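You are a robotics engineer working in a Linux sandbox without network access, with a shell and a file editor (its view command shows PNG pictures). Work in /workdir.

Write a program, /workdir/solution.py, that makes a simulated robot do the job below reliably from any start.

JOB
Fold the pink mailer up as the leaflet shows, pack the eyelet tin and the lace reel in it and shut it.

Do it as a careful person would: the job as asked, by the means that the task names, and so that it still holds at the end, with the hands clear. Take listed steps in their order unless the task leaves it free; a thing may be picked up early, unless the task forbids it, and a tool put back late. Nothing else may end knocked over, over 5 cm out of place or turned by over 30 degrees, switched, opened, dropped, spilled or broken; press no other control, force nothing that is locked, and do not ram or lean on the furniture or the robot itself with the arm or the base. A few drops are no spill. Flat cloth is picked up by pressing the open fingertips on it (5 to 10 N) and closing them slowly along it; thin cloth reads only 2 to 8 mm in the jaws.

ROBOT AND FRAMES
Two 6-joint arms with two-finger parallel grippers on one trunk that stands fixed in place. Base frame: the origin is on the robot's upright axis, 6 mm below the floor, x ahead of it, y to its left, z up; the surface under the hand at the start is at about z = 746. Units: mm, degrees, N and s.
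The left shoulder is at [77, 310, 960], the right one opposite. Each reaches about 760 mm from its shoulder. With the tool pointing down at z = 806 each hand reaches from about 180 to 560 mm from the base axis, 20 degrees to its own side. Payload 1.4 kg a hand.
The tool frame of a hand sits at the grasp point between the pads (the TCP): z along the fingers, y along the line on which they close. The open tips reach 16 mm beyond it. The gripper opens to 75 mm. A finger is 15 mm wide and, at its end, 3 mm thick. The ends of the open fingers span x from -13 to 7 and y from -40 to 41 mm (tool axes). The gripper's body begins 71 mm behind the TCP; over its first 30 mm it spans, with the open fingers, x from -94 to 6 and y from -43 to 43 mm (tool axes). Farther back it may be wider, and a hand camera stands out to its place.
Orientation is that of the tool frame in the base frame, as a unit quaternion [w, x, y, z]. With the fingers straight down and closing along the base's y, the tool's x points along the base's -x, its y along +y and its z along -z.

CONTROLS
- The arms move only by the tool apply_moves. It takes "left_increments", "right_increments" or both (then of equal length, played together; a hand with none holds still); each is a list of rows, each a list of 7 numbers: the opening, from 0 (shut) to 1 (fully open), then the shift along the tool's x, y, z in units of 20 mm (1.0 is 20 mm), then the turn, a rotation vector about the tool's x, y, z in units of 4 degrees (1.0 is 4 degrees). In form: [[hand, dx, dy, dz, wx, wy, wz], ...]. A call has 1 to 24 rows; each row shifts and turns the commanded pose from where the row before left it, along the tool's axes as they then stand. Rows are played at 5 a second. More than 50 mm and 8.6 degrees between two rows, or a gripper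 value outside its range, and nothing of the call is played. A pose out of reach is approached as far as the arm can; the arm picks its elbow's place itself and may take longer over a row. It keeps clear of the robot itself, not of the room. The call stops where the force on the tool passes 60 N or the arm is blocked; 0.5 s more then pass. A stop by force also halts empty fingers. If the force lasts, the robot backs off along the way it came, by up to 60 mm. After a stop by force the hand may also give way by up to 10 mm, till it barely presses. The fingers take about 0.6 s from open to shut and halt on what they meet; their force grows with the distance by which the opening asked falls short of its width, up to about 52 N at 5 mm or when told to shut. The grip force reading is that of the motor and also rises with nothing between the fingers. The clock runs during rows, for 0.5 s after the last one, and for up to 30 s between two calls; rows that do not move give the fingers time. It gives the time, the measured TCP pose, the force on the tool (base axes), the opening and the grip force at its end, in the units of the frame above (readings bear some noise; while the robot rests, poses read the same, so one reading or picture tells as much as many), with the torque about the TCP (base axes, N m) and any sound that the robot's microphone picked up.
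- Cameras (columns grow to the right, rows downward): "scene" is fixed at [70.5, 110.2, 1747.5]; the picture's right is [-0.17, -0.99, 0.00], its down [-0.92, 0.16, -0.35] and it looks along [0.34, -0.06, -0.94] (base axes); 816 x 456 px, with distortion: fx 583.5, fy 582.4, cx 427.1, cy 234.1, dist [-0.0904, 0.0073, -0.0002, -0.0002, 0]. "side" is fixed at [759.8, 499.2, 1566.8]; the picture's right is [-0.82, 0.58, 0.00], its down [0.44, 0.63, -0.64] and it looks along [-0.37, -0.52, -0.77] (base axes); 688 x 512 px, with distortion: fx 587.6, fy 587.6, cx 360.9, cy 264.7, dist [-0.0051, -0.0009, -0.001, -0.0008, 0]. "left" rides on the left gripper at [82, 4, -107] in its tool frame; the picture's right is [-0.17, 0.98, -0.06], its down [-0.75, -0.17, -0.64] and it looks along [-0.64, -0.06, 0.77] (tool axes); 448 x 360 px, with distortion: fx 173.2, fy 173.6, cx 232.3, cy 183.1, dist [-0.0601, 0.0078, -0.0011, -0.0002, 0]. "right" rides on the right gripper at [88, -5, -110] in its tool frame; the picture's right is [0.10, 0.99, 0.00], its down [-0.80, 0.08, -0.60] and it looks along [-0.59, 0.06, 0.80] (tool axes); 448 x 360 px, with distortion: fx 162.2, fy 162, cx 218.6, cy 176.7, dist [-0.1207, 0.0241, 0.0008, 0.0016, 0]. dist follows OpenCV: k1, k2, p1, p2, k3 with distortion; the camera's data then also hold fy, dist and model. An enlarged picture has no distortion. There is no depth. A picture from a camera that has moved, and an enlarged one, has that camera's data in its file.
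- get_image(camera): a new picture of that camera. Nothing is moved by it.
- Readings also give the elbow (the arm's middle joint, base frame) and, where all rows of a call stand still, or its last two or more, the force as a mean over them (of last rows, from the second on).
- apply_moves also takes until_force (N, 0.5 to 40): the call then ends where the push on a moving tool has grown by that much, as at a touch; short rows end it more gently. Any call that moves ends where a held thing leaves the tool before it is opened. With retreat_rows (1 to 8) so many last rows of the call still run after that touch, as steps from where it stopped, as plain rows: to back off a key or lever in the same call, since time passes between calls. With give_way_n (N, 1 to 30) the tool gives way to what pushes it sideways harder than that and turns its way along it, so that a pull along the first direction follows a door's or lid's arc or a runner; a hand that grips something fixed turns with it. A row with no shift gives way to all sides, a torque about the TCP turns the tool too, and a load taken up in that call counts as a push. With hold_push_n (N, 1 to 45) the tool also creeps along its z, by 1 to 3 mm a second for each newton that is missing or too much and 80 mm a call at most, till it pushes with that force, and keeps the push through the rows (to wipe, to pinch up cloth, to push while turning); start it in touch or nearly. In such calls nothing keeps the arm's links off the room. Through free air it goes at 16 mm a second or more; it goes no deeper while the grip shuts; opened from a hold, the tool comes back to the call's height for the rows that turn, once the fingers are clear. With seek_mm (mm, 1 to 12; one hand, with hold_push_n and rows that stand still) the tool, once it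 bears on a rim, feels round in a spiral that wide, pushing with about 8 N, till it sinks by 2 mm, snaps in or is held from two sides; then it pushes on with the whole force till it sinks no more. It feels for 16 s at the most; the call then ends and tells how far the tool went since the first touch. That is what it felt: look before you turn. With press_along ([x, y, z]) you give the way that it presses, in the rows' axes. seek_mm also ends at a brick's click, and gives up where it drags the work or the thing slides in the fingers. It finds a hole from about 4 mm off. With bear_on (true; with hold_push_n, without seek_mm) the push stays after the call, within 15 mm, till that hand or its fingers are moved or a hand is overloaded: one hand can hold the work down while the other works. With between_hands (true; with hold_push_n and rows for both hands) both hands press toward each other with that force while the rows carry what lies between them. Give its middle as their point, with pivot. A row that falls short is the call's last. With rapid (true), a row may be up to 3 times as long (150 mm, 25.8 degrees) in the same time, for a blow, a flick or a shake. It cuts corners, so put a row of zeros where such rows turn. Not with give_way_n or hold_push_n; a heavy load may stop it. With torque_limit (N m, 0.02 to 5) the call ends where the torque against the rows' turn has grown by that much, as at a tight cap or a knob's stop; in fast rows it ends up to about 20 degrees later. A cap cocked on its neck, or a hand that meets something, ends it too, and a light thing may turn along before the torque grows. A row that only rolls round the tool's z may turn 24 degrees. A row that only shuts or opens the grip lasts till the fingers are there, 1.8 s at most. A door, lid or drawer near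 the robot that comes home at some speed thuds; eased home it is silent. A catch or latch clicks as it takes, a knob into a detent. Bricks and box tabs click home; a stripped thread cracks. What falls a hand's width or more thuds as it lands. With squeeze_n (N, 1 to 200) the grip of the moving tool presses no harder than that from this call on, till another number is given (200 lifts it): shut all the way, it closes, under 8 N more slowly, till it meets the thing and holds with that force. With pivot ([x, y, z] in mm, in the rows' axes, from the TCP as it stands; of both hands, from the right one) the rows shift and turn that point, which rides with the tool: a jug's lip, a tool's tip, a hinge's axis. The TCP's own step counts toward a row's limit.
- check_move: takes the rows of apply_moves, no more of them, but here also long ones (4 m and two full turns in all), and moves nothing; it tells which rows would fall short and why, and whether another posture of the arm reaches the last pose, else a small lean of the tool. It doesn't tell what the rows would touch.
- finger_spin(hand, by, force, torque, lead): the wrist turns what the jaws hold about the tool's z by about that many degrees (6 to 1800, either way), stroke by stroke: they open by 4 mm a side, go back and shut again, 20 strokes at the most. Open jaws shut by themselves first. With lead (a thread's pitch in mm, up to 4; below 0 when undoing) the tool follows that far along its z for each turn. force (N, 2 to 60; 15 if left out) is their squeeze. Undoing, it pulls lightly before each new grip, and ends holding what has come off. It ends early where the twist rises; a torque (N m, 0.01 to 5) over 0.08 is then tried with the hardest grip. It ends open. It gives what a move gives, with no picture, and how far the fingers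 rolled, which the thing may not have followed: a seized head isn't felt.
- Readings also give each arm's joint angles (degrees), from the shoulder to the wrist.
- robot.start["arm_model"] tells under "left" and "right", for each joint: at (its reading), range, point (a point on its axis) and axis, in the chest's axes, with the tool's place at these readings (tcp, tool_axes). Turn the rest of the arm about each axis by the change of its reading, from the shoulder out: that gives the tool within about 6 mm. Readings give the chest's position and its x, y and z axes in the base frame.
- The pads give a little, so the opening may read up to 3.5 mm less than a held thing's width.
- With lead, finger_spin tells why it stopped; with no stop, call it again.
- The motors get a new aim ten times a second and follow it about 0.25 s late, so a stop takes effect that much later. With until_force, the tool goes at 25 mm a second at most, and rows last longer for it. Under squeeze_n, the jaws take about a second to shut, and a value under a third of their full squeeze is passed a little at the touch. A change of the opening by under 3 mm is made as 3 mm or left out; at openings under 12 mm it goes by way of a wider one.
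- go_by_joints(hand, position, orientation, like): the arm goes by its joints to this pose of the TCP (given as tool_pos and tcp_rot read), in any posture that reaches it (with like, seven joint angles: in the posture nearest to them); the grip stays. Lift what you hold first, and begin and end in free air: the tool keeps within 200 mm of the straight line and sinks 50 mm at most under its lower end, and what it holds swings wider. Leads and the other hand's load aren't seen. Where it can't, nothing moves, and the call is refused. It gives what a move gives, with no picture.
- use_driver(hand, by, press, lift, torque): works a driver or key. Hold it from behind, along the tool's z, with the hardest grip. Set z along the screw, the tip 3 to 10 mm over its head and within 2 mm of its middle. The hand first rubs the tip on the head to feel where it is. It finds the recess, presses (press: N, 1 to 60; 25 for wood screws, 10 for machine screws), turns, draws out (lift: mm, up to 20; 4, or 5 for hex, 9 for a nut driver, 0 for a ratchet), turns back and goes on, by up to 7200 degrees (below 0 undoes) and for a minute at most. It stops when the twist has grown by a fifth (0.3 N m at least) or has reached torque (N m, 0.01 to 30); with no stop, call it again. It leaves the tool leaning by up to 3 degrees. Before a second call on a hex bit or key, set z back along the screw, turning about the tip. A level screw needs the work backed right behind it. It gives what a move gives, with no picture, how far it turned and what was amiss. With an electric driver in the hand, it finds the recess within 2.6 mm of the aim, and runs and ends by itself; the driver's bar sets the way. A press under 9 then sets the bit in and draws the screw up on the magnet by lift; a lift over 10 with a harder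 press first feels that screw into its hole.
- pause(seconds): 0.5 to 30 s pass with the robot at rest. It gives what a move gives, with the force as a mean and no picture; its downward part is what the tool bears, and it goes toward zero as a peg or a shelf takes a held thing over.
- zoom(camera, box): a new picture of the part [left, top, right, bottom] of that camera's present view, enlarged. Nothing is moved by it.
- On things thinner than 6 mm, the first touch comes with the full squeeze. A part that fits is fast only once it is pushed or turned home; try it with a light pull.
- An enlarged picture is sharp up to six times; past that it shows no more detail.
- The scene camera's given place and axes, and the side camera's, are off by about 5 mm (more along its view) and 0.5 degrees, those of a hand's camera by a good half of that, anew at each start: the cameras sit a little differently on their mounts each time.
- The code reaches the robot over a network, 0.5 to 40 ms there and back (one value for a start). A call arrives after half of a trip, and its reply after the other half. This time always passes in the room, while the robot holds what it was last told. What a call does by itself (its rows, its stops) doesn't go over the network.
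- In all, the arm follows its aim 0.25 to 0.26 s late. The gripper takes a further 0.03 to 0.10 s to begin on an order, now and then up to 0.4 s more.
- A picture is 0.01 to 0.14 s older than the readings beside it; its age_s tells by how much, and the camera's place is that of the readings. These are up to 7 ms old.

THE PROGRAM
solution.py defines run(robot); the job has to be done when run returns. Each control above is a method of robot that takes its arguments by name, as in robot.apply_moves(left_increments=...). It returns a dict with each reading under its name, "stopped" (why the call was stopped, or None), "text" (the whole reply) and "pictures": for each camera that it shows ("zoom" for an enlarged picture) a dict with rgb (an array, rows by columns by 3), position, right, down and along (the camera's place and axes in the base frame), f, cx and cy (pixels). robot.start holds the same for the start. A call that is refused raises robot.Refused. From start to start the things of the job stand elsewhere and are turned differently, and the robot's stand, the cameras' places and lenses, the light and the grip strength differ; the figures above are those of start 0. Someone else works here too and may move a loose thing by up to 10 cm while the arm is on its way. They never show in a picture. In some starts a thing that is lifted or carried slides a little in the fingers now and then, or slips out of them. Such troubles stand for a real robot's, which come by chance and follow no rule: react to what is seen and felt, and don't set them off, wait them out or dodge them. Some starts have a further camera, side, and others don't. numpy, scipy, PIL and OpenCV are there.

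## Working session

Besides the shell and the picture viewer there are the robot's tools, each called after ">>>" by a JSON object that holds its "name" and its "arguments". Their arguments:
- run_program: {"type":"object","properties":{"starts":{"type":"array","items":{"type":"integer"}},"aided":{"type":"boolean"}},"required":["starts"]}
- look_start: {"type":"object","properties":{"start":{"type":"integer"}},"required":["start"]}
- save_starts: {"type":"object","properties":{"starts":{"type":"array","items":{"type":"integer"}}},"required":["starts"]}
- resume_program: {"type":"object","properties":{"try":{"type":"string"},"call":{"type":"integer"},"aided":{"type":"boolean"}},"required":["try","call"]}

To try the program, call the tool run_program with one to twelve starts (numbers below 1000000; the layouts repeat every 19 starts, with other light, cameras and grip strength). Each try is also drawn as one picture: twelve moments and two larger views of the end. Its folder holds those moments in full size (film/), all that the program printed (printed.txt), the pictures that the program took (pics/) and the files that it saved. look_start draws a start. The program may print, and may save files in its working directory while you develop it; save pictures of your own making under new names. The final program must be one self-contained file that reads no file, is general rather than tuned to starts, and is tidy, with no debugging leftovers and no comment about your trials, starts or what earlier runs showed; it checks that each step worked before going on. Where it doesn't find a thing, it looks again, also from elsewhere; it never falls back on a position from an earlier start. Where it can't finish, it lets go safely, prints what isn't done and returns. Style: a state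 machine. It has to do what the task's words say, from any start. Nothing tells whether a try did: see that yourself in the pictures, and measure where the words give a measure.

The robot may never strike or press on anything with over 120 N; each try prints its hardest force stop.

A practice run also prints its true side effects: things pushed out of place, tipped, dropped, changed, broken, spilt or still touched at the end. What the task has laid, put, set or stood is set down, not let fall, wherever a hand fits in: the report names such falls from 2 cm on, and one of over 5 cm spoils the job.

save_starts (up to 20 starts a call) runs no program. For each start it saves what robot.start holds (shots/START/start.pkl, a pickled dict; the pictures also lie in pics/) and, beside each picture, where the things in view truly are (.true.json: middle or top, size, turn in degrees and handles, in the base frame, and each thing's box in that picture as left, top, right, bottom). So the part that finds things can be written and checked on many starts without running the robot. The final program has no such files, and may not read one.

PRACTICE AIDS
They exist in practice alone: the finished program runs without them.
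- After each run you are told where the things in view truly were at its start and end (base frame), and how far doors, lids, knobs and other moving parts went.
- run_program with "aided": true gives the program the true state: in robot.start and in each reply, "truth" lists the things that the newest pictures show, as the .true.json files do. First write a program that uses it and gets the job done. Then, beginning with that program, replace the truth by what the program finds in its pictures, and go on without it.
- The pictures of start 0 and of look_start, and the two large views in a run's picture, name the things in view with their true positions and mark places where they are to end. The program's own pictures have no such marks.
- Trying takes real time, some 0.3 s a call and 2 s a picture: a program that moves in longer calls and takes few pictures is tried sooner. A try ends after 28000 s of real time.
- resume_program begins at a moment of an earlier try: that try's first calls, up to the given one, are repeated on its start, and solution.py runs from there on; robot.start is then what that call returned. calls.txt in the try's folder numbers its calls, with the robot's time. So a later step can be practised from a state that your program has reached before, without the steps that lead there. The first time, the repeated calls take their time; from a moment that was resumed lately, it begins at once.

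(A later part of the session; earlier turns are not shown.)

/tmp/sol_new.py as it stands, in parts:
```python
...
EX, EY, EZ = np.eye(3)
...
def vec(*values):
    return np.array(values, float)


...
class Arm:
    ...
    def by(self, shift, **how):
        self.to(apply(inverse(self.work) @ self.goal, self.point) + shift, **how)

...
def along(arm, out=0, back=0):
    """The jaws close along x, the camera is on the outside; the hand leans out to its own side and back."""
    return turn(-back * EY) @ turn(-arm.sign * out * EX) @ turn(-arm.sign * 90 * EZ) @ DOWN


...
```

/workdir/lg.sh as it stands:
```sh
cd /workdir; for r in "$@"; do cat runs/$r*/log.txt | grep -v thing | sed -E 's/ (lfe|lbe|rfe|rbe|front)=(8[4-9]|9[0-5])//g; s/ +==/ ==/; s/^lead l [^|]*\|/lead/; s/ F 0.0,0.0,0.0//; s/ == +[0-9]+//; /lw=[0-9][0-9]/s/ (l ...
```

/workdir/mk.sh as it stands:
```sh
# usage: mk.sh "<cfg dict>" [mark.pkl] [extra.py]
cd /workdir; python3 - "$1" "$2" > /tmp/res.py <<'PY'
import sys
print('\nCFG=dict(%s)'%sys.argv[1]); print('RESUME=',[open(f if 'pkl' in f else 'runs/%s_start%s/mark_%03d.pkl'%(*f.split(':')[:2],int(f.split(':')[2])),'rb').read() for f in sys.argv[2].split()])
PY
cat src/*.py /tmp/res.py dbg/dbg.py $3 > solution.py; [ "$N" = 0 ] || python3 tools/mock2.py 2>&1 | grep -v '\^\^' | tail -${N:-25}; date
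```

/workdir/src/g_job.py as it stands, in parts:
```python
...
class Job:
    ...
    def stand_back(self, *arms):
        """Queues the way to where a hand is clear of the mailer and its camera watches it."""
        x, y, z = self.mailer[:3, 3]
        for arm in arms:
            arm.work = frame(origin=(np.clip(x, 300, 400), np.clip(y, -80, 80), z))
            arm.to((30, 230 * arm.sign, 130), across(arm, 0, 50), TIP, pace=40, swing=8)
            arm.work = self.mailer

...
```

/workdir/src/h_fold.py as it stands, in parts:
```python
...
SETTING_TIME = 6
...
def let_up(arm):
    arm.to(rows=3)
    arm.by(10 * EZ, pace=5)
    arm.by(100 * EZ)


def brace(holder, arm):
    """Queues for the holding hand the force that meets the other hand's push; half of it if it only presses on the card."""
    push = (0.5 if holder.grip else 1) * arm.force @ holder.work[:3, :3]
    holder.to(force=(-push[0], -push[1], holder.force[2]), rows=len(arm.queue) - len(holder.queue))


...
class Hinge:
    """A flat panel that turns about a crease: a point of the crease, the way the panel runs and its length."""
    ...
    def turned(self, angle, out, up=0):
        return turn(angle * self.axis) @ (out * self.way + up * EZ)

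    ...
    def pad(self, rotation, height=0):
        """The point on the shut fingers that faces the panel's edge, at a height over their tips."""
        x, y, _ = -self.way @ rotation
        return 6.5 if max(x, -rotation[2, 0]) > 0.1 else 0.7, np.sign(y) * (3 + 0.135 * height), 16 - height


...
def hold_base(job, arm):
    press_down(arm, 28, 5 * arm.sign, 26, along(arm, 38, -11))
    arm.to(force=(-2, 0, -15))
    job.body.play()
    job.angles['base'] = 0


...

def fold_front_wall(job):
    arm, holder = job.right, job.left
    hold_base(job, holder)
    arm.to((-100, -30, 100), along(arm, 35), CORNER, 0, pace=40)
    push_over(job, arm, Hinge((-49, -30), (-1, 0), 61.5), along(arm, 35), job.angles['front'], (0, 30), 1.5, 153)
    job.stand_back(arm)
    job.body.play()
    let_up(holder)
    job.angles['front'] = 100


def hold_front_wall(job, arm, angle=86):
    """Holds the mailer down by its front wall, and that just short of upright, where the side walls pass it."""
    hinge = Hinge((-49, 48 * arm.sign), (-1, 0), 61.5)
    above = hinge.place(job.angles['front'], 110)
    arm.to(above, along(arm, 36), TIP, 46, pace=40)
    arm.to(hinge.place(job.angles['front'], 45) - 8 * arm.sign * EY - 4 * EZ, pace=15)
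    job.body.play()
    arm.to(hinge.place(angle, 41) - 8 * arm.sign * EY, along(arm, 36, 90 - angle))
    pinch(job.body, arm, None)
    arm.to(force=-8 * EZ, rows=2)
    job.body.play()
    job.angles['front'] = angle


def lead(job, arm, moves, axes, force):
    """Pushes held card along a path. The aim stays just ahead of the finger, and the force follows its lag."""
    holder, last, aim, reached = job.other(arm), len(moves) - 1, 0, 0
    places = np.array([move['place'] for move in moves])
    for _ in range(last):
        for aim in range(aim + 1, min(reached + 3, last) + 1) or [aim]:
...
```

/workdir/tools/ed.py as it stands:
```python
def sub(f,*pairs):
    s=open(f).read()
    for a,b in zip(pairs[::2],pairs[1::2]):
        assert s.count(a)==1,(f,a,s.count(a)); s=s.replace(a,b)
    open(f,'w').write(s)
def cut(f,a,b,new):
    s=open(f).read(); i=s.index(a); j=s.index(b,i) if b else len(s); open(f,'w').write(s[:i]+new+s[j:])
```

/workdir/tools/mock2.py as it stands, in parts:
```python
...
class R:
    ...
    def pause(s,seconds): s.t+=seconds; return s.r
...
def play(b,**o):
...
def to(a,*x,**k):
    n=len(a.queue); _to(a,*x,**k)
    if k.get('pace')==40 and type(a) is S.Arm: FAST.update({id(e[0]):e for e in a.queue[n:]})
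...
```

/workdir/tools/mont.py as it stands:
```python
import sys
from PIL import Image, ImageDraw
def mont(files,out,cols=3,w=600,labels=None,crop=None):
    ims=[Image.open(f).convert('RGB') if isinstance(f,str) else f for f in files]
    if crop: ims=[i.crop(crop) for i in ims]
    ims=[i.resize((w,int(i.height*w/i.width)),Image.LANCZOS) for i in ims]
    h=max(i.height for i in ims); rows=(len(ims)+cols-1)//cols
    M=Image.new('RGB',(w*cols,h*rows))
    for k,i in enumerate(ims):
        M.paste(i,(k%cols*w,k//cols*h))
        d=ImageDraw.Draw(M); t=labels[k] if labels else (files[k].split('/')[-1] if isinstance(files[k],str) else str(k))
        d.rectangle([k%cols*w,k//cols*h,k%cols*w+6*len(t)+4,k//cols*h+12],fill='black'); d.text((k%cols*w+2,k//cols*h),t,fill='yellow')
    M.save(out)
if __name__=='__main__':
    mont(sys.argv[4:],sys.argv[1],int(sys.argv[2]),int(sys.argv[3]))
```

```bash
cd /workdir && cat src/j_lid.py src/z_run.py
```

```text
# ---------------------------------------------------------------- shutting the lid

ON_FLAP = vec(241, 12, -CARD / 2)


def on_lid(job, panel, point, **angles):
    return apply(panel_poses({**job.angles, **angles})[panel], point)


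def take_lid(job, arm, panel, hold, out):
    """Pinches the standing lid, or its flap, from above."""
    rotation = along(arm, out, job.angles['back'] + job.angles['lid'] + job.angles['flap'] - 90)
    arm.to(on_lid(job, panel, (275, 130 * arm.sign, 0)), rotation, PINCH, 60, pace=40)
    arm.to(on_lid(job, panel, hold + (30, 22 * arm.sign, 0)))
    arm.to(on_lid(job, panel, hold), pace=15)
    job.body.play(squeeze_n=200)
    pinch(job.body, arm, None, 22)


def fold_wing(job, arm):
    holder, s = job.other(arm), arm.sign
    take_lid(job, holder, 'lid', vec(197, 44 * holder.sign, 0), 38)
    job.angles['lid'] = 90 - job.angles['back']
    holder.to(on_lid(job, 'lid', (197, 44 * holder.sign, 0)), along(holder, 38), force=-3 * EZ, rows=3)
    sweep_flat(job, arm, on_lid(job, 'lid', (153, 67 * s, 0)), s * EY, -EX, 33, along(arm, 58), 14)
    job.stand_back(arm)
    job.body.play()
    leave_pinch(holder)
    job.angles[arm.hand + ' wing'] = 100


def hold_side_wall(job, arm):
    """Holds the tray down by the top of a side wall, clear of the lid's way."""
    arm.to((-11, 110 * arm.sign, 95), along(arm, 70), CORNER, 54, pace=40)
    press_on_side_wall(job, arm, 73, 17)


def leave_side_wall(arm):
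    arm.to(rows=3)
    arm.by((0, 30 * arm.sign, 25))


def crease_flap(job):
    """Pinches the tuck flap from above and turns it forward while the lid stays upright."""
    body, arm, holder = job.body, job.right, job.left
    hold, upright = vec(240, -25, 0), 90 - job.angles['back']

    def take(lid, flap, **how):
        arm.to(on_lid(job, 'flap', hold, lid=upright + lid, flap=flap), along(arm, 30, lid + flap), **how)
        brace(holder, arm)

    hold_side_wall(job, holder)
    take_lid(job, arm, 'flap', hold, 30)
    for angle in np.linspace(job.angles['flap'], 88, 14):
        take(-angle / 11, angle, force=min(angle / 20, 1.2) * EX)
    body.play()
    body.pause(SETTING_TIME)
    for angle in (75, 65, 55, 50):
        take(0, angle)
    arm.to(grip=45, rows=3)
    arm.by(-60 * arm.goal[:3, 2] @ arm.work[:3, :3])
    arm.by(-70 * EY)
    body.play()
    leave_side_wall(holder)
    job.angles.update(lid=upright, flap=50)


def straddle(arm, lid, flap, slack=0, rear=False):
    """The move that puts one fingertip on the flap and the other, the rear one, behind the lid."""
    poses = panel_poses({'back': 90, 'lid': lid, 'flap': flap})
    lean = max(lid - 45, -10)
    tip, normal, jaws = apply(poses['flap'], ON_FLAP), poses['lid'][:3, 2], vec(cos(lean), 0, sin(lean))
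    grip = slack + (apply(poses['lid'], ON_FLAP) - tip) @ normal / (jaws @ normal)
    return dict(place=tip + rear * grip * jaws, rotation=along(arm, 35, lean),
                point=(6.5, (rear - 0.5) * arm.sign * grip, 16), grip=grip, pace=10)


def lid_axes(lid):
    """The ways from the finger on the flap toward the lid's hinge and onward round it."""
    return vec((sin(lid + 22), -cos(lid + 22)), (0, 0), (-cos(lid + 22), -sin(lid + 22)))


def tuck_flap(job):
    """Bends the flap in, takes the corner of lid and flap between the fingers, and leads the flap behind the front wall."""
    body, arm, holder = job.body, job.right, job.left
    hold_side_wall(job, holder)
    first = on_lid(job, 'flap', ON_FLAP)
    arm.to(first + (0, 150 * arm.sign, 40), along(arm, 35, -10), (6.5, -20 * arm.sign, 16), 40, pace=40)
    arm.to(first + (8, 0, 16))
    body.play(squeeze_n=200)
    bend = [(np.interp(share, (0, 0.45), (job.angles['lid'] + job.angles['back'] - 90, 35)),
             np.interp(share, (0, 0.45, 1), (job.angles['flap'], 80, 122)),
             np.interp(share, (0, 0.7, 1), (3, 8, 3))) for share in np.linspace(0, 1, 19)]
    lead(job, arm, [straddle(arm, *step) for step in bend], [lid_axes(lid) for lid, *_ in bend], vec(3, 1.5))
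    arm.to(**straddle(arm, 35, 122), force=arm.force @ arm.work[:3, :3], rows=4)
    angles = range(35, 69, 3)
    lead(job, arm, [straddle(arm, lid, 122, rear=True) for lid in angles], [lid_axes(lid) for lid in angles], vec(2.5, 2.2))
    shut_lid(job, arm, angles[-1])


def shut_lid(job, arm, start):
    """Takes the one finger off the flap, and presses the lid shut with the other."""
    holder, rear = job.other(arm), (6.5, arm.sign * arm.grip / 2, 16)
    spot = apply(inverse(job.mailer @ panel_poses({'back': 90, 'lid': start})['lid']) @ arm.goal, rear)
    for lid, lean, grip in ((start, 16, 57), (start, 8, 60), (71, 2, 66), (76, -2, 74), (83, -4, 74), (90, -6, 74)):
        arm.to(on_lid(job, 'lid', spot, back=90, lid=lid), along(arm, 35, lean), (6.5, arm.sign * grip / 2, 16), grip,
               force=-(lid - 48) / 4 * EZ, rows=2)
    holder.to(force=-12 * EZ, rows=8)
    job.body.play()
    leave_side_wall(holder)
    job.body.play()
    job.body.pause(SETTING_TIME)
    let_up(arm)
    job.angles.update(lid=91, flap=89)


def press_lid_home(job):
    arm = job.right
    arm.to((-20, 130 * arm.sign, 110), along(arm, 20), CORNER, 30, pace=40)
    arm.to((-20, 0, 85))
    arm.to((-20, 0, 62), force=-2 * EZ, pace=5)
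    arm.to(force=-12 * EZ, rows=4)
    job.body.play()
    let_up(arm)
    job.angles['lid'] = 91


def open_lid(job):
    """Pushes the lid back up by the edge of its flap, where the flap has missed the tray."""
    arm, holder = job.right, job.left

    def edge(lid):
        return on_lid(job, 'flap', (260.5, 10, 0), lid=lid) - (4, 0, 12)

    hold_side_wall(job, holder)
    start = job.angles['lid']
    arm.to(edge(start) + (-20, 130 * arm.sign, 30), along(arm, 45), CORNER, 0, pace=40)
    arm.to(edge(start) - 14 * EX)
    job.body.play()
    for lid in np.linspace(start, -8, 14):
        arm.to(edge(lid), force=(2, 0, 1))
    job.body.play()
    job.body.pause(SETTING_TIME)
    arm.to(edge(20))
    arm.by((-30, 130 * arm.sign, 0))
    job.body.play()
    leave_side_wall(holder)
    job.angles['lid'] = 10


# ---------------------------------------------------------------- the state machine

# What a state does, how to tell that it is done, the creases that it moves, how often it is tried,
# for how many states from this one on the mailer's place is chosen, whether the work can go on without it,
# and what is rehearsed in place of its act.
State = namedtuple('State', 'act done moves tries plans optional stand_in', defaults=((), 4, 1, False, None))


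def at_least(**least):
    return lambda job: all(job.angles[name] >= angle for name, angle in least.items())


def either(*tests):
    return lambda job: any(test(job) for test in tests)


def side_states(hand):
    """The states that fold one side of the mailer, with the hand of that side."""
    def by_hand(act):
        return lambda job: act(job, job.body.arms[hand])

    def folded(panel, angle, or_else):
        return either(at_least(**{f'{hand} {panel}': angle}), or_else), [f'{hand} {panel}']

    def creased(job):
        return job.angles[wall[1]] + job.angles[wall[2]] >= (25 if job.angles[wall[0]] >= 35 else 75)

    def seated(job):
        return hand in job.clicked and job.tries[f'press the {hand} tab home'] > 0

    wall = [f'{hand} {panel}' for panel in ('outer', 'top', 'inner')]
    locked = at_least(**{wall[0]: 82})
    return {
        'back ear': State(by_hand(fold_back_ear), *folded('back ear', 75, at_least(back=20)), 6, 3),
        'front ear': State(by_hand(fold_front_ear), *folded('front ear', 62, creased)),
        'outer wall': State(by_hand(lift_side_wall), either(creased, locked), wall),
        'inner wall': State(by_hand(lock_side_wall), locked, wall + ['back'], 5),
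        'tab': State(by_hand(press_tab_home), seated, ['back'], 1, optional=True),
        'wing': State(by_hand(fold_wing), *folded('wing', 80, at_least(flap=25))),
    }


def packing(name):
    return State(lambda job: pack(job, name), lambda job: name in job.packed, tries=7, stand_in=reach_into_tray)


SHUT = either(at_least(lid=74, flap=72), at_least(lid=85))
LEFT, RIGHT = side_states('left'), side_states('right')
STATES = {
    'find the blank': State(survey, lambda job: job.mailer is not None, plans=0),
    'make out how the mailer lies': State(lambda job: job.body.pause(2), lambda job: job.match > GOOD_MATCH,
                                          ['base', 'front', 'back', 'lid', 'left outer', 'right outer'], 3, 0),
    'fold a first ear': State(fold_first_ear, either(LEFT['back ear'].done, RIGHT['back ear'].done),
                              ['left back ear', 'right back ear'], 8),
    'fold the left back ear': LEFT['back ear'],
    'fold the right back ear': RIGHT['back ear'],
    'set the base down': State(set_base_down, lambda job: job.angles['base'] < 10, ['base'], 6, 0),
    'raise the back wall': State(raise_back_wall, either(at_least(back=30), at_least(front=65)), ['back'], 6),
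    'lift the front wall': State(raise_front_wall, at_least(front=30), ['base', 'front', 'back']),
    'steady the back wall': State(raise_back_wall, either(at_least(back=43), at_least(front=65)), ['back'], 1, optional=True),
    'stand the front wall up': State(fold_front_wall, at_least(front=74), ['front'], plans=9),
    'fold the right front ear': RIGHT['front ear'],
    'fold the left front ear': LEFT['front ear'],
    'raise the left outer wall': LEFT['outer wall'],
    'lock the left inner wall': LEFT['inner wall'],
    'press the left tab home': LEFT['tab'],
    'raise the right outer wall': RIGHT['outer wall'],
    'lock the right inner wall': RIGHT['inner wall'],
    'press the right tab home': RIGHT['tab']._replace(tries=2),
    'press the left tab again': LEFT['tab']._replace(tries=2),
    'pack the eyelet tin': packing('eyelet tin'),
    'pack the lace reel': packing('lace reel'),
    'fold the left wing': LEFT['wing'],
    'fold the right wing': RIGHT['wing'],
    'stand the lid up': State(open_lid, either(lambda job: job.angles['lid'] < 34, SHUT), ['lid', 'flap'], 6),
    'crease the tuck flap': State(crease_flap, at_least(flap=33), ['flap']),
    'shut the lid': State(tuck_flap, SHUT, ['lid', 'flap'], 5),
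    'press the lid home': State(press_lid_home, at_least(lid=90), ['lid'], 1, optional=True),
    'make the lid stay down': State(press_lid_home, at_least(lid=83), ['lid'], 2),
}


def states_left(job):
    return [name for name, state in STATES.items()
            if not (state.done(job) or state.optional and job.tries[name] >= state.tries)]


def unless_done(state):
    return lambda job: state.done(job) or (state.stand_in or state.act)(job)


def preparations(job, state):
    """The names and acts of what has to come before a state: finding things, moving them aside, shifting the mailer."""
    if job.mailer is not None and not all(job.things.values()):
        yield 'look for the things', seek_things
    if not state.plans:
        return
    coming = [STATES[name] for name in states_left(job)[:1 if job.failures else state.plans]]
    rehearsal = Rehearsal(job, *(unless_done(later) for later in coming for _ in range(2) if later.plans))
    spot, back = job.mailer, inverse(job.mailer)
    if handles(job) and (margin := rehearsal.margin()) < 4 + 3 * job.failures:
        better, better_margin = best_spot(job, rehearsal.margin)
        spot = better if better_margin > margin + 3 else spot
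    card = job.card()
    low = card[card[:, 2] < job.table.height + THING_HEIGHT + 6]
    zone = np.vstack([apply(spot @ back, rehearsal.low_points()), *(apply(pose @ back, low) for pose in way_to(job, spot, 8))])
    for name, thing in job.loose_things().items():
        behind_lid = job.angles['back'] < 60 and abs(thing.place[1] - HOME[1]) < 170
        if behind_lid or np.linalg.norm((zone - thing.place)[:, :2], axis=1).min() < THING_RADIUS[name] + 4:
            yield f'move the {name} aside', lambda job, name=name: set_aside(job, name, np.vstack([zone, low]))
    if spot is not job.mailer:
        yield 'shift the mailer', lambda job: shift_mailer(job, spot)
    if job.angles['back'] < 8 and np.linalg.norm(job.mailer[:3, 3] - job.calibrated_at) > 70:
        yield 'calibrate anew', lambda job: calibrate(job, job.mailer)


def let_go(job):
    """Sets a held thing down and draws the open hands back and up, last the one that holds the mailer."""
    body, mishaps = job.body, contextlib.suppress(Trouble, job.robot.Refused)
    arms = sorted(body.arms.values(), key=lambda arm: (arm.holds(0.8, 5), -arm.force[2]))
    if job.held:
        with mishaps:
            body.forget_moves()
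            put_back(job)
    for arm in arms:
        for _ in range(3):
            with mishaps:
                body.forget_moves()
                arm.to(point=TIP, grip=74 if arm.holds(5, 76) else 30, rows=4)
                with mishaps:
                    arm.by(-50 * arm.goal[:3, 2] @ arm.work[:3, :3], pace=10)
                with mishaps:
                    arm.by((0, 25 * arm.sign, 70))
                body.play(squeeze_n=200)
                break


def perform(job, name, act, moves):
    """Carries an act out and looks at what came of it."""
    try:
        act(job)
        job.look(moves)
    except (Trouble, job.robot.Refused) as trouble:
        print(f'{name}: {trouble}')
        let_go(job)
        if job.mailer is not None:
            with contextlib.suppress(Trouble, job.robot.Refused):
                job.look(moves)


def work(job):
    """The machine's state is always the first one that the cameras don't show as done."""
    tries = job.tries
    while (left := states_left(job)) and tries[name := left[0]] < STATES[name].tries:
        state, job.failures = STATES[name], tries[name]
        for step, act in preparations(job, state):
            if tries[name, tries[name], step] < 4:
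                tries[name, tries[name], step] += 1
                perform(job, step, act, ())
                break
        else:
            perform(job, name, state.act, state.moves)
            tries[name] += 1
    if left:
        print('Not done: ' + ', '.join(left))
    else:
        print('The mailer is folded, packed and shut.', *(f'Its {hand} tab gave no click.' for hand in set(HANDS) - job.clicked))


def run(robot):
    work(Job(robot))
```

```bash
cd /workdir && sh lg.sh 119 | head -70; ls runs/119_start41 | head -60; cat x/noprep.py; cat dbg/dbg.py
```

```text
MARK 182 stand the front wall up t=388
hold_bas l 28,5,2 off 3,4,-1 F -2.0,-0.0,-15.0 w27 | [ 2. -3.  1.] -0  front=44 back=40 lbe=102
push_ove r -104,-30,42 off 2,-0,0 w0 | [ 2. -3.  1.] -0  front=44 back=40 lbe=102
push_ove r -94,-30,42 off 5,2,3 F 1.5,0.0,0.0 w0 | [ 3. -4.  0.] -0  front=44 back=40 lbe=102
push_ove r -6,-30,24 off -17,-11,-16 F 2.3,0.0,-4.5 w0 | [ 25. -14.   1.] 9  front=79 back=40 lbe=102
fold_fro r -10,-222,130 off -1,2,1 w0 | [ 24. -15.   0.] 9  front=46 back=39 lbe=102
  see 203 (411,-101,18) front=48
MARK 203 end t=420
calls.txt
film
film.png
log.txt
look_203.pkl
mark_182.pkl
mark_203.pkl
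pics
printed.txt
solution.py

def preparations(*a): return ()


# ======== debugging wrapper ========
import pickle, time, traceback, sys
np.set_printoptions(precision=1,suppress=True,linewidth=200)
_print=print
def print(*a,**k):
    with open('log.txt','a') as f: _print(*a,file=f,**k)
TRUE={'pink mailer '+k.replace('wing','lid wing').replace('outer','outer wall').replace('inner','inner wall').replace('top','wall top').replace('flap','tuck flap')+(' wall' if k in('front','back') else ''):k for k in PANELS}
def short(a,lim=1.5): return ' '.join(('%s=%.1f' if k in CFG.get('exact',()) else '%s=%.0f')%(''.join(w[0] for w in k.split()) if ' ' in k else k,a[k]) for k in PANELS if k in a and abs(a[k])>lim)
class Count:
    def __init__(s,robot): s.robot=robot; s.start=robot.start; s.n=0; s.Refused=robot.Refused; s.T={}; s.new={}; s.t=0; s.W=None; s.note(robot.start); s.trace=(); s.side=None
    def note(s,r):
        s.t=r.get('t',s.t)
        for t in r.get('truth',[]):
            if 'now' in t or 'now' not in s.T.get(t['name'],{}): s.T[t['name']]=s.new[t['name']]=t
        ex=[l for l in r.get('text','').split('\n') if l and not l.startswith(('stops so far','t:','left_','right_','chest')) and 'joints allow' not in l]
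        if ex and s.n and 'pictures' not in r or ex and not r.get('pictures'): print('  TEXT',s.n,[e[:150] for e in ex])
    def __getattr__(s,k):
        f=getattr(s.robot,k)
        def g(**kw): s.n+=1; r=f(**kw); s.note(r); return r
        return g
    def angles(s,new=False): return {k:t['now'] for n,t in (s.new if new else s.T).items() if (k:=TRUE.get(n)) and 'now' in t}
    def pose(s,name='pink mailer'):
        m=s.T[name]; return (np.eye(4) if s.W is None else s.W)@frame(turn(EZ*(m['yaw']+90*(name=='pink mailer'))),m['centre'])
def side_zoom(job,half=150,p=(20,0,50)):
    R=job.robot; box=apply(job.mailer,vec(*p)+half*np.array([(1,0,0),(-1,0,0),(0,1,0),(0,-1,0),(0,0,1),(0,0,-1)]))
    if R.side is None: job.scene(box)
    else: R.zoom(camera='side',box=R.side.box_round(box))
def peek(job,cams=('left','right'),tag=''):
    R=job.robot
    if cams: R.new={}
    for c in cams:
        if c=='side': side_zoom(job,*CFG.get('zoom',()))
        else: R.get_image(camera=c)
    if 'pink mailer' in R.T:
        d=inverse(job.mailer)@R.pose(); print('     ==',tag,R.n,d[:3,3].round(),'%.0f'%turn_of(d[:3,:3])[2],R.T['pink mailer']['tilt'] or '',short(R.angles(True)))
_play=Body.play
def play(s,**o):
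    f=traceback.extract_stack()[-2]; k=CFG.get('fine',{}).get(f.name)
    while k and max(len(a.queue) for a in s.arms.values())>k:
        keep={h:(a.queue[k:],a.goal,a.force) for h,a in s.arms.items()}
        for a in s.arms.values(): a.queue=a.queue[:k]
        _play(s,**o); o={}; print('  fine',*['%s %s w%.0f'%(h[0],a.place().round(),a.width) for h,a in s.arms.items()],end=''); peek(JOB,['side'])
        for h,a in s.arms.items(): a.queue=keep[h][0]
    mv=[a for a in s.arms.values() if a.queue]; _play(s,**o)
    if s.robot.trace and mv:
        f=traceback.extract_stack()[-2]
        if f.name=='look': return
        fm=lambda v,k='%.0f':','.join(k%x for x in v)
        print(f.name[:8],*['%s %s off %s F %s w%.0f |'%(a.hand[0],fm(a.place()+a.lag()),fm(-a.lag()),fm(a.force@a.work[:3,:3],'%.1f'),a.width) for a in mv],end='')
        peek(JOB,[mv[0].hand if c=='own' else OTHER[mv[0].hand] if c=='other' else c for c in s.robot.trace])
Body.play=play
_vinit=View.__init__
VIEWS=[]
def vinit(s,picture,pose): _vinit(s,picture,pose); s.picture=picture; VIEWS.append(s); del VIEWS[:-3]
View.__init__=vinit
def pack_view(v): return dict(v.picture,rgb=cv2.imencode('.png',v.picture['rgb'])[1],pose=v.pose)
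def slim(v): return v and dict(v.picture,rgb=v.picture['rgb'].shape,pose=v.pose)
def fat(d): return d and View(dict(d,rgb=np.zeros(d['rgb'],'u1')),d['pose'])
_see=Job.see_mailer
def see(job,moved,*arms):
    R=job.robot; R.new={}
    if R.T or CFG.get('sides'): side_zoom(job,130)
    VIEWS.clear(); pose,ang,match,above=_see(job,moved,*arms); views=VIEWS[:]; aided='pink mailer' in R.T
    pickle.dump(dict(views=[pack_view(v) for v in views],moved=moved,angles=dict(job.angles),seen=job.seen,mailer=job.mailer,true=R.angles(True) if aided else ang,pose=R.pose() if aided else pose,T=R.T,W=R.W,things={k:t and tuple(t) for k,t in job.things.items()}),open('look_%03d.pkl'%R.n,'wb'))
    txt='  see %d (%.0f,%.0f,%.0f) %s'%(R.n,*pose[:2,3],turn_of(pose[:3,:3])[2],short({k:a for k,a in ang.items() if k in moved or abs(a-job.angles[k])>6},-1))
    if aided:
        d=inverse(pose)@R.pose(); bad={k:a for k,a in R.angles(True).items() if abs(a-ang[k])>6 and k.split()[-1] not in('top','inner')}
        if bad: txt+=' TRUE '+short(bad,-1)
        if np.hypot(*d[:2,3])>2.6 or abs(d[1,0])>.03 or R.T['pink mailer']['tilt']: txt+=' POSE %s %.0f tilt %s'%(d[:3,3].round(),turn_of(d[:3,:3])[2],R.T['pink mailer']['tilt'])
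    print(txt+' MATCH %.2f'%match*int(match<.8 and len(arms)>1)); return pose,ang,match,above
Job.see_mailer=see
_find=find_thing
def tell(R,name,t): print('  thing',R.n,name[-4:],*(['%.2f'%t.match,t.place[:2].round(),'%.0f'%t.yaw,*(['err',e.round()] if name in R.T and np.hypot(*(e:=(t.place-R.pose(name)[:3,3])[:2]))>3 else [])] if t else ['LOST']))
def find_thing(view,table,name,*near):
    t=_find(view,table,name,*near)
    if near and near[1]<100: tell(JOB.robot,name,t)
    return t
_look=Job.look
def look(job,*a):
    _look(job,*a); R=job.robot; old=R.__dict__.get('things',{})
    for name,t in job.things.items():
        if name not in old or bool(t)!=bool(old[name]) or t and np.linalg.norm(t.place-old[name].place)>5: tell(R,name,t)
    R.things=dict(job.things)
Job.look=look
_choose=choose
def choose(options,cost,margin):
    t=time.process_time(); o,m=_choose(options,cost,margin); f=traceback.extract_stack()[-2].name
    if any(g.name=='preparations' for g in traceback.extract_stack()) and f!='best_spot': return o,m
    print('  choose',f,'(%.0f,%.0f,%.0f)'%(*o[:2,3],turn_of(o[:3,:3])[2]) if f=='best_spot' else '%s h%.0f l%.0f w%.0f a%.0f'%o if isinstance(o,Grasp) else '%s h%.0f l%.0f w%.0f a%.0f'%o[0]+' to %s %.0f'%(o[1][:2],o[3]) if f=='set_aside' else getattr(o,'hand',o),'m=%.0f %.0fs'%(m,time.process_time()-t)); return o,m
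def mark(job,name):
    R=job.robot; T=job.table
    d=dict(job={k:v for k,v in job.__dict__.items() if k not in('robot','body','left','right','overview','table','things')},things={k:t and tuple(t) for k,t in job.things.items()},table=T and (T.height,*(cv2.imencode('.png',m.astype('u1'))[1] for m in (T.clutter,T.from_edge<0))),overview=slim(job.overview),side=slim(R.side),arms={h:a.__dict__ for h,a in job.body.arms.items()},R=dict(n=R.n,T=R.T,W=R.W),name=name)
    pickle.dump(d,open('mark_%03d.pkl'%R.n,'wb')); print('MARK',R.n,name,'t=%.0f'%R.t)
def restore(d,R):
    job=Job.__new__(Job); job.clicked={h for h in HANDS if d['job']['angles'][h+' outer']>80}; job.tries=Counter(); job.failures=0; job.held=None; job.missed_at=np.zeros(3); job.match=1; job.seen=dict(d['job']['angles']); job.__dict__.update(d['job']); job.robot=R; R.__dict__.update(d['R']); job.overview=fat(d['overview']); R.side=fat(d['side'])
    job.things={k:t and Thing(*t) for k,t in d['things'].items()}; T=job.table=Table.__new__(Table); T.height=d['table'][0]; T.clutter,off=(cv2.imdecode(m,0) for m in d['table'][1:]); T.from_clutter,T.from_edge=distance_from(T.clutter),distance_from(off)
    b=job.body=Body.__new__(Body); b.robot=R; b.news=''; b.arms={h:Arm.__new__(Arm) for h in HANDS}
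    for h in HANDS: b.arms[h].__dict__.update(d['arms'][h])
    job.left,job.right=b.left,b.right=b.arms.values(); return job
class Stop(BaseException): pass
def hit(name,keys): return any(k in name for k in keys)
_perform=perform
def perform(job,name,*a):
    R=job.robot; mark(job,name)
    if hit(name,CFG.get('stop',())): raise Stop
    R.trace=CFG.get('cams',('own',)) if hit(name,CFG.get('trace',())) else ()
    _perform(job,name,*a)
    if hit(name,CFG.get('once',())): mark(job,'end'); raise Stop
_let_go=let_go
def let_go(job):
    print('TROUBLE',job.left.width,job.right.width,[(f.name,f.line[:70]) for f in traceback.extract_tb(sys.exc_info()[2])[1:] if f.name not in('to','add','by','play','<lambda>')]); _let_go(job)
_set=Job.set_mailer
def set_mailer(job,pose):
    R=job.robot; first=job.mailer is None; _set(job,pose)
    if first and 'pink mailer' in R.T: R.W=None; R.W=job.mailer@inverse(R.pose()); print('W',R.W[:3,3],pose[:3,3],'%.0f'%turn_of(pose[:3,:3])[2])
Job.set_mailer=set_mailer
def run(robot):
    global JOB
    R=Count(robot)
    if RESUME:
        job=restore(min(map(pickle.loads,RESUME),key=lambda d:sum(abs(d['arms'][h]['read']-reading(robot.start,h)).sum() for h in HANDS)),R)
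    else:
        job=Job(R); p=robot.start['pictures'].get('side'); R.side=p and View(p,camera_pose(p))
    if RESUME and CFG.get('fresh',1): job.tries=Counter()
    JOB=job; job.angles.update(CFG.get('angles',{}))
    try: work(job); mark(job,'end'); _print('left:',states_left(job)[:1],short(R.angles()))
    except Stop: pass
_fit=fit_arm
def fit_arm(*a):
    m=_fit(*a); print('fit',a[0].hand,m[1],m[0][0][0]); return m
```

```bash
cd /workdir && python3 tools/sum.py 118_start41 | cut -c1-230
```

```text
## 118_start41 left: ['stand the front wall up'] front=52 back=38 lbe=102 rbe=90
0 find blank (366,-94,-0) reel 0.91 [603 -359] 1 tin 0.79 [592 99] 148; 58 move eyelet tin aside | L h-12 l38 w40 a20 to [600 230] -10 (366,-94,-0); 69 fold a first ear | ((R,(40,65),0,0),0) (368,-97,1) lbe=2 rbe=102 | (340,-30,0)
```

```bash
cd /workdir && python3 tools/sum.py 118_start41 | fold -w 230; ls runs/119_start41/pics
```

```text
## 118_start41 left: ['stand the front wall up'] front=52 back=38 lbe=102 rbe=90
0 find blank (366,-94,-0) reel 0.91 [603 -359] 1 tin 0.79 [592 99] 148; 58 move eyelet tin aside | L h-12 l38 w40 a20 to [600 230] -10 (366,-94,-0); 69 fold a first ear | ((R,(40,65),0,0),0) (368,-97,1) lbe=2 rbe=102 | (340,-30,0)
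 m=4; 87 shift | (R,0) (343,-28,-0) | (340,-30,0) m=4; 95 fold L back ear (344,-30,-2) lbe=112 TRUE lbe=102; 113 raise back (344,-33,-3) back=22 | (350,-70,0); 125 shift | (R,0) (351,-70,-0); 133 raise back (350,-73,-1) back=36 lb
e=100 TRUE lw=0; 144 lift front (372,-74,-0) base=-0 front=46 back=37 | (360,-30,5); 155 shift | (R,0) (361,-33,4); 163 steady back (361,-38,4) back=41 | (400,-90,10) m=7; 174 shift | (R,0) (397,-90,10); 182 stand front up (409,-1
00,18) front=48; 193 stand front up (421,-108,23) front=50; 205 stand front up (437,-115,29) front=50 | (360,-30,5); 217 stand front up (450,-120,33) front=53; 229 end
217_right.json
217_right.png
219_zoom.json
219_zoom.png
220_left.json
220_left.png
222_zoom.json
222_zoom.png
223_right.json
223_right.png
226_zoom.json
226_zoom.png
227_right.json
227_right.png
229_zoom.json
229_zoom.png
230_right.json
230_right.png
233_zoom.json
233_zoom.png
234_right.json
234_right.png
236_zoom.json
236_zoom.png
237_zoom.json
237_zoom.png
238_left.json
238_left.png
239_right.json
239_right.png
```

```bash
cd /workdir && P=runs/119_start41/pics; python3 tools/mont.py v/m.png 3 420 $P/226_zoom.png $P/229_zoom.png $P/233_zoom.png $P/227_right.png $P/230_right.png $P/234_right.png
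```

```text
(no output)
```

View /workdir/v/m.png

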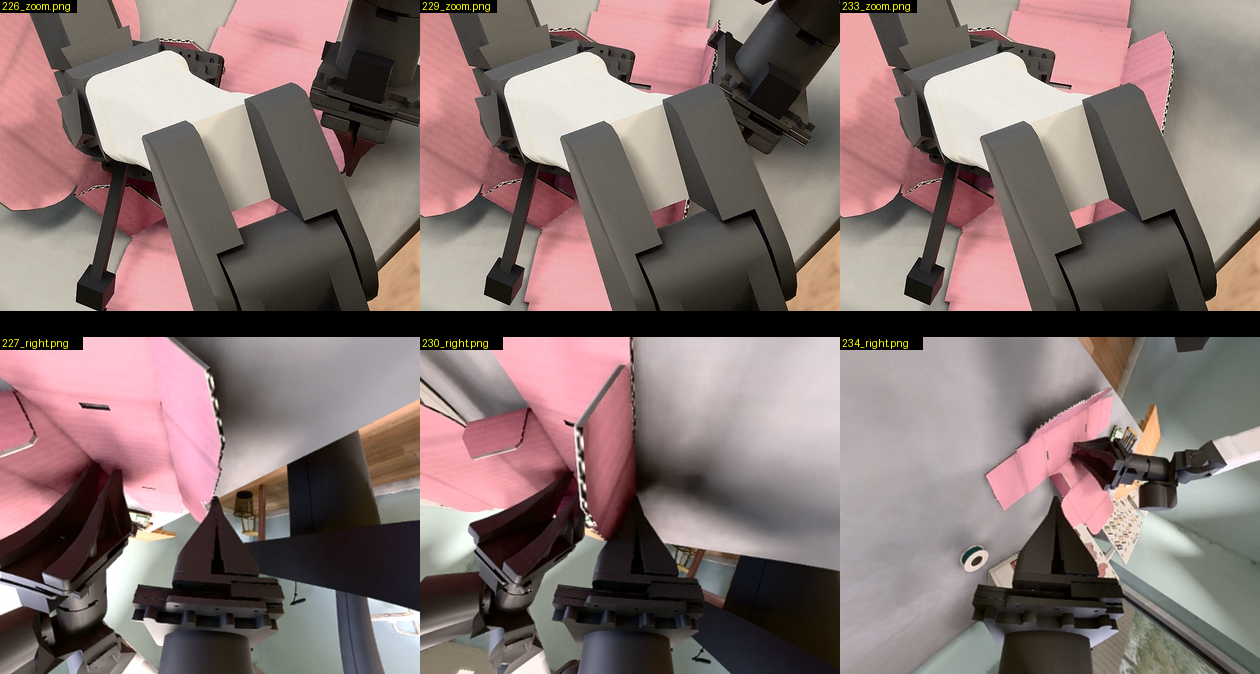

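```bash
cd /workdir && cp -r src /tmp/src_118 && python3 - <<'E'
exec(open('tools/ed.py').read())
cut('src/h_fold.py','def fold_front_wall(job):','def hold_front_wall(','''def fold_front_wall(job):
    """Leads the front wall well over with a fingertip, and holds it there till its crease has set."""
    arm, holder, hinge, rest = job.right, job.left, Hinge((-49, -24), (-1, 0), 61.5), job.angles['front']

    def behind(angle):
        place = hinge.place(angle, 60, -1.5) - (1.5, 0, 11) if angle < 90 else hinge.place(angle, 47 - job.failures, -1.5)
        return dict(place=place, rotation=along(arm, 35, np.interp(angle, (90, 150), (0, 30))), pace=12)

    hold_base(job, holder)
    edge = behind(rest)['place']
    arm.to((-100, -30, 100), along(arm, 35), hinge.pad(along(arm, 35)), 0, pace=40)
    arm.to(edge + (-12, 0, 10))
    arm.to(edge - 10 * EX)
    job.body.play()
    arm.to(edge, force=1.5 * EX, pace=3)
    angles = np.linspace(rest, 158, 18)
    lead(job, arm, [behind(angle) for angle in angles],
         [np.column_stack([hinge.turned(angle, 1), hinge.turned(angle, 0, 1)]) for angle in angles], vec(0, 2))
    job.body.pause(SETTING_TIME)
    for angle in np.linspace(140, 66, 7):
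        arm.to(**behind(angle))
        brace(holder, arm)
    arm.by(60 * EZ)
    job.stand_back(arm)
    job.body.play()
    let_up(holder)
    job.angles['front'] = 90


''')
E
for s in 133 51 52 54 55 42 46 40 75; do echo $s $(grep -A3 'MARK.*stand the front' runs/118_start$s/log.txt | grep -v thing | head -2 | tr '\n' ' '); done
N=0 sh mk.sh "trace=['stand the front'],once=['stand the front'],cams=('side',),fresh=0" "118:41:182" x/noprep.py; Q=1 python3 tools/mock2.py runs/118_start41/mark_182.pkl 2>&1 | tail -5
```

```text
133 MARK 168 stand the front wall up t=353 see 180 (407,-27,-0) front=84
51 MARK 224 stand the front wall up t=419 see 235 (411,-12,1) front=85
52 MARK 251 stand the front wall up t=498 see 262 (431,-15,1) front=83 rfe=-6
54 MARK 229 stand the front wall up t=439 see 240 (410,-29,0) front=83 TRUE rw=0
55 MARK 230 stand the front wall up t=421 see 241 (416,-28,5) front=83
42 MARK 325 stand the front wall up t=596 see 336 (424,-69,6) front=83
46 MARK 244 stand the front wall up t=490 see 256 (410,29,-9) front=85 rfe=-8 TRUE lfe=-8 rw=0
40 MARK 267 stand the front wall up t=524 see 278 (432,-70,5) front=84 flap=12 rfe=-8
75 MARK 207 stand the front wall up t=392 see 218 (429,-51,-0) front=83
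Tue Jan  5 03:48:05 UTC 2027
end
mock time 34
```

```bash
cd /workdir && N=0 sh mk.sh "trace=['stand the front','shut'],once=['stand the front','shut'],cams=('side','own'),fresh=0" "118:41:182 118:133:168 118:75:207 118:51:482 118:52:488 118:46:521 118:55:478" x/noprep.py
```

```text
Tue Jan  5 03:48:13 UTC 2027
```

>>> {"name": "resume_program", "arguments": {"try": "118_start41", "call": 216, "aided": true}}

```text
start 41: the program ran to its end; ended at 537 s after 34 calls; force stops 0; side effects: none; picture: runs/120_start41/film.png
truly, at the start (base frame, mm): pink mailer middle [363.0, -92.0, 744.0], turned -91.0 degrees; eyelet tin middle [591.0, 98.0, 752.0], turned -33.0 degrees; pink mailer inside top [367.0, -92.0, 746.0], turned -91.0 degrees; lace reel middle [594.0, -360.0, 751.0], turned -3.0 degrees; yellow baby t-shirt middle [322.0, -553.0, 764.0], its own corners (two of the hem, then the upper outer ends) [[243.0, -614.0, 745.0], [295.0, -612.0, 765.0], [392.0, -653.0, 746.0], [309.0, -454.0, 744.0]], the middle of its top edge [398.0, -603.0, 751.0], 26% lying open; board rest middle [461.0, 431.0, 748.0], turned -13.0 degrees; spacer strip middle [488.0, 361.0, 753.0], turned -15.0 degrees; spacer strip middle [500.0, 408.0, 752.0], turned -15.0 degrees; spacer strip middle [494.0, 311.0, 751.0], turned -31.0 degrees; spacer strip middle [529.0, 481.0, 751.0], turned -8.0 degrees; spacer strip middle [525.0, 503.0, 752.0], turned -15.0 degrees; book page middle [438.0, 186.0, 757.0], turned -97.0 degrees; pink mailer right inner wall middle [360.0, -268.0, 744.0], turned to -0.0 degrees (shut 90.0, open 0.0); board rest middle [479.0, 181.0, 748.0], turned -97.0 degrees; pink mailer right wall top middle [360.0, -235.0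, 744.0], turned to -0.0 degrees (shut 90.0, open 0.0); book page middle [520.0, 176.0, 757.0], turned -97.0 degrees
truly, at the end (base frame, mm): pink mailer middle [430.0, -109.0, 744.0], turned -63.0 degrees; eyelet tin middle [599.0, 225.0, 752.0], turned -8.0 degrees; pink mailer inside top [433.0, -107.0, 746.0], turned -63.0 degrees; lace reel middle [594.0, -360.0, 751.0], turned -3.0 degrees; book page middle [440.0, 197.0, 757.0], turned -103.0 degrees; board rest middle [479.0, 187.0, 748.0], turned -103.0 degrees; pink mailer right front ear middle [413.0, -225.0, 767.0], turned to 0.0 degrees (shut 90.0, open 0.0); book page middle [519.0, 178.0, 757.0], turned -103.0 degrees; pink mailer right inner wall middle [509.0, -265.0, 745.0], turned to -0.0 degrees (shut 90.0, open 0.0); pink mailer left lid wing middle [509.0, 32.0, 811.0], turned to 0.3 degrees (shut 90.0, open 0.0); pink mailer right wall top middle [494.0, -236.0, 745.0], turned to -0.0 degrees (shut 90.0, open 0.0); pink mailer right outer wall middle [479.0, -206.0, 745.0], turned to 0.4 degrees (shut 90.0, open 0.0); pink mailer left inner wall middle [350.0, 48.0, 745.0], turned to 0.1 degrees (shut 90.0, open 0.0); spacer strip middle [494.0, 311.0, 751.0], turned -31.0 degrees; pink mailer left wall top middle [365.0, 19.0, 745.0], turned to 0.3 degrees (shut 90.0, open 0.0); pink mailer left back ear middle [449.0, -16.0, 779.0], turned to 93.5 degrees (shut 90.0, open 0.0)
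truly, parts that move: pink mailer right inner wall turns from 90 (shut) to 0 (open) degrees: -0 at the start, -0 to -0 on the way, -0 at the end; pink mailer right wall top turns from 90 (shut) to 0 (open) degrees: -0 at the start, -0 to -0 on the way, -0 at the end; pink mailer left inner wall turns from 90 (shut) to 0 (open) degrees: 0.1 at the start, 0.1 to 0.1 on the way, 0.1 at the end; pink mailer left lid wing turns from 90 (shut) to 0 (open) degrees: 0.3 at the start, 0.3 to 0.3 on the way, 0.3 at the end; pink mailer left wall top turns from 90 (shut) to 0 (open) degrees: 0.3 at the start, 0.3 to 0.3 on the way, 0.3 at the end; pink mailer right outer wall turns from 90 (shut) to 0 (open) degrees: 0.2 at the start, 0 to 0.7 on the way, 0.4 at the end; pink mailer right front ear turns from 90 (shut) to 0 (open) degrees: 0 at the start, 0 to 0 on the way, 0 at the end; pink mailer right back ear turns from 90 (shut) to 0 (open) degrees: 90.2 at the start, 90.2 to 90.2 on the way, 90.2 at the end
```

```bash
cd /workdir && sh lg.sh 120 | head -30; head -3 runs/119_start41/calls.txt
```

```text
MARK 182 stand the front wall up t=502
hold_bas l 28,5,2 off 1,7,-1 F -2.0,-0.0,-15.0 w27 | [ 32. -25.   0.] 18  front=50 back=38
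fold_fro r -104,-24,30 off 3,0,3 w0 | [ 32. -25.   0.] 18  front=50 back=38
lead r -78,-24,42 off 18,4,8 F 1.8,0.0,0.9 w0 | [ 34. -27.   0.] 18  front=50 back=38
lead r -44,-24,47 off 8,1,3 F 0.8,0.0,-0.2 w0 | [ 35. -28.   0.] 18  front=50 back=38
lead r -28,-24,42 off 3,-2,2 F 0.4,0.0,-0.6 w0 | [ 35. -28.   0.] 18  front=50 back=38
lead r -15,-24,33 off -0,-3,0 F 0.2,0.0,-0.9 w0 | [ 35. -28.   0.] 18  front=50 back=38
lead r -8,-24,24 off -0,-4,-1 F 0.3,0.0,-1.0 w0 | [ 36. -28.   0.] 18  front=50 back=38
lead r -6,-24,19 off -3,-2,-1 F 0.6,0.0,-1.1 w0 | [ 36. -28.   0.] 18  front=50 back=38
fold_fro l 28,5,2 off 6,2,-1 F 0.0,0.0,-15.0 w27 | r -10,-222,130 off -1,2,1 w0 | [ 36. -28.   0.] 18  front=50 back=38
  see 216 (434,-110,28) front=50
MARK 216 end t=537
1 1.2 s apply_moves
2 1.2 s get_image
3 2.1 s apply_moves
```

>>> {"name": "resume_program", "arguments": {"try": "118_start41", "call": 182, "aided": true}}

```text
start 41: the program ran to its end; ended at 421 s after 59 calls; force stops 0; side effects: none; picture: runs/121_start41/film.png
truly, at the start (base frame, mm): pink mailer middle [363.0, -92.0, 744.0], turned -91.0 degrees; eyelet tin middle [591.0, 98.0, 752.0], turned -33.0 degrees; pink mailer inside top [367.0, -92.0, 746.0], turned -91.0 degrees; lace reel middle [594.0, -360.0, 751.0], turned -3.0 degrees; yellow baby t-shirt middle [322.0, -553.0, 764.0], its own corners (two of the hem, then the upper outer ends) [[243.0, -614.0, 745.0], [295.0, -612.0, 765.0], [392.0, -653.0, 746.0], [309.0, -454.0, 744.0]], the middle of its top edge [398.0, -603.0, 751.0], 26% lying open; board rest middle [461.0, 431.0, 748.0], turned -13.0 degrees; spacer strip middle [488.0, 361.0, 753.0], turned -15.0 degrees; spacer strip middle [500.0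, 408.0, 752.0], turned -15.0 degrees; spacer strip middle [494.0, 311.0, 751.0], turned -31.0 degrees; spacer strip middle [529.0, 481.0, 751.0], turned -8.0 degrees; spacer strip middle [525.0, 503.0, 752.0], turned -15.0 degrees; book page middle [438.0, 186.0, 757.0], turned -97.0 degrees; pink mailer right inner wall middle [360.0, -268.0, 744.0], turned to -0.0 degrees (shut 90.0, open 0.0); board rest middle [479.0, 181.0, 748.0], turned -97.0 degrees; pink mailer right wall top middle [360.0, -235.0, 744.0], turned to -0.0 degrees (shut 90.0, open 0.0); book page middle [520.0, 176.0, 757.0], turned -97.0 degrees
truly, at the end (base frame, mm): pink mailer middle [433.0, -92.0, 745.0], turned -78.0 degrees; eyelet tin middle [599.0, 225.0, 752.0], turned -8.0 degrees; pink mailer inside top [437.0, -91.0, 746.0], turned -78.0 degrees; lace reel middle [594.0, -360.0, 751.0], turned -3.0 degrees; book page middle [440.0, 197.0, 757.0], turned -103.0 degrees; board rest middle [479.0, 187.0, 748.0], turned -103.0 degrees; book page middle [519.0, 178.0, 757.0], turned -103.0 degrees; pink mailer right inner wall middle [468.0, -264.0, 745.0], turned to -0.0 degrees (shut 90.0, open 0.0); pink mailer left inner wall middle [398.0, 80.0, 745.0], turned to 0.1 degrees (shut 90.0, open 0.0); pink mailer right front ear middle [398.0, -198.0, 773.0], turned to -1.0 degrees (shut 90.0, open 0.0); pink mailer right wall top middle [461.0, -232.0, 745.0], turned to -0.0 degrees (shut 90.0, open 0.0); pink mailer left wall top middle [404.0, 48.0, 745.0], turned to 0.3 degrees (shut 90.0, open 0.0); pink mailer right outer wall middle [455.0, -199.0, 745.0], turned to 0.0 degrees (shut 90.0, open 0.0); pink mailer left lid wing middle [544.0, 22.0, 814.0], turned to 0.3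 degrees (shut 90.0, open 0.0); pink mailer left outer wall middle [411.0, 15.0, 745.0], turned to -0.0 degrees (shut 90.0, open 0.0); pink mailer left back ear middle [475.0, -10.0, 779.0], turned to 96.3 degrees (shut 90.0, open 0.0)
truly, parts that move: pink mailer right inner wall turns from 90 (shut) to 0 (open) degrees: -0 at the start, -0 to -0 on the way, -0 at the end; pink mailer right wall top turns from 90 (shut) to 0 (open) degrees: -0 at the start, -0 to -0 on the way, -0 at the end; pink mailer left inner wall turns from 90 (shut) to 0 (open) degrees: 0.1 at the start, 0.1 to 0.1 on the way, 0.1 at the end; pink mailer left lid wing turns from 90 (shut) to 0 (open) degrees: 0.3 at the start, 0.3 to 0.3 on the way, 0.3 at the end; pink mailer left wall top turns from 90 (shut) to 0 (open) degrees: 0.3 at the start, 0.3 to 0.3 on the way, 0.3 at the end; pink mailer right outer wall turns from 90 (shut) to 0 (open) degrees: 0.2 at the start, 0 to 0.2 on the way, 0 at the end; pink mailer right front ear turns from 90 (shut) to 0 (open) degrees: 0 at the start, -13.8 to 0 on the way, -1 at the end; pink mailer right back ear turns from 90 (shut) to 0 (open) degrees: 90.2 at the start, 90.2 to 90.2 on the way, 90.2 at the end
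```

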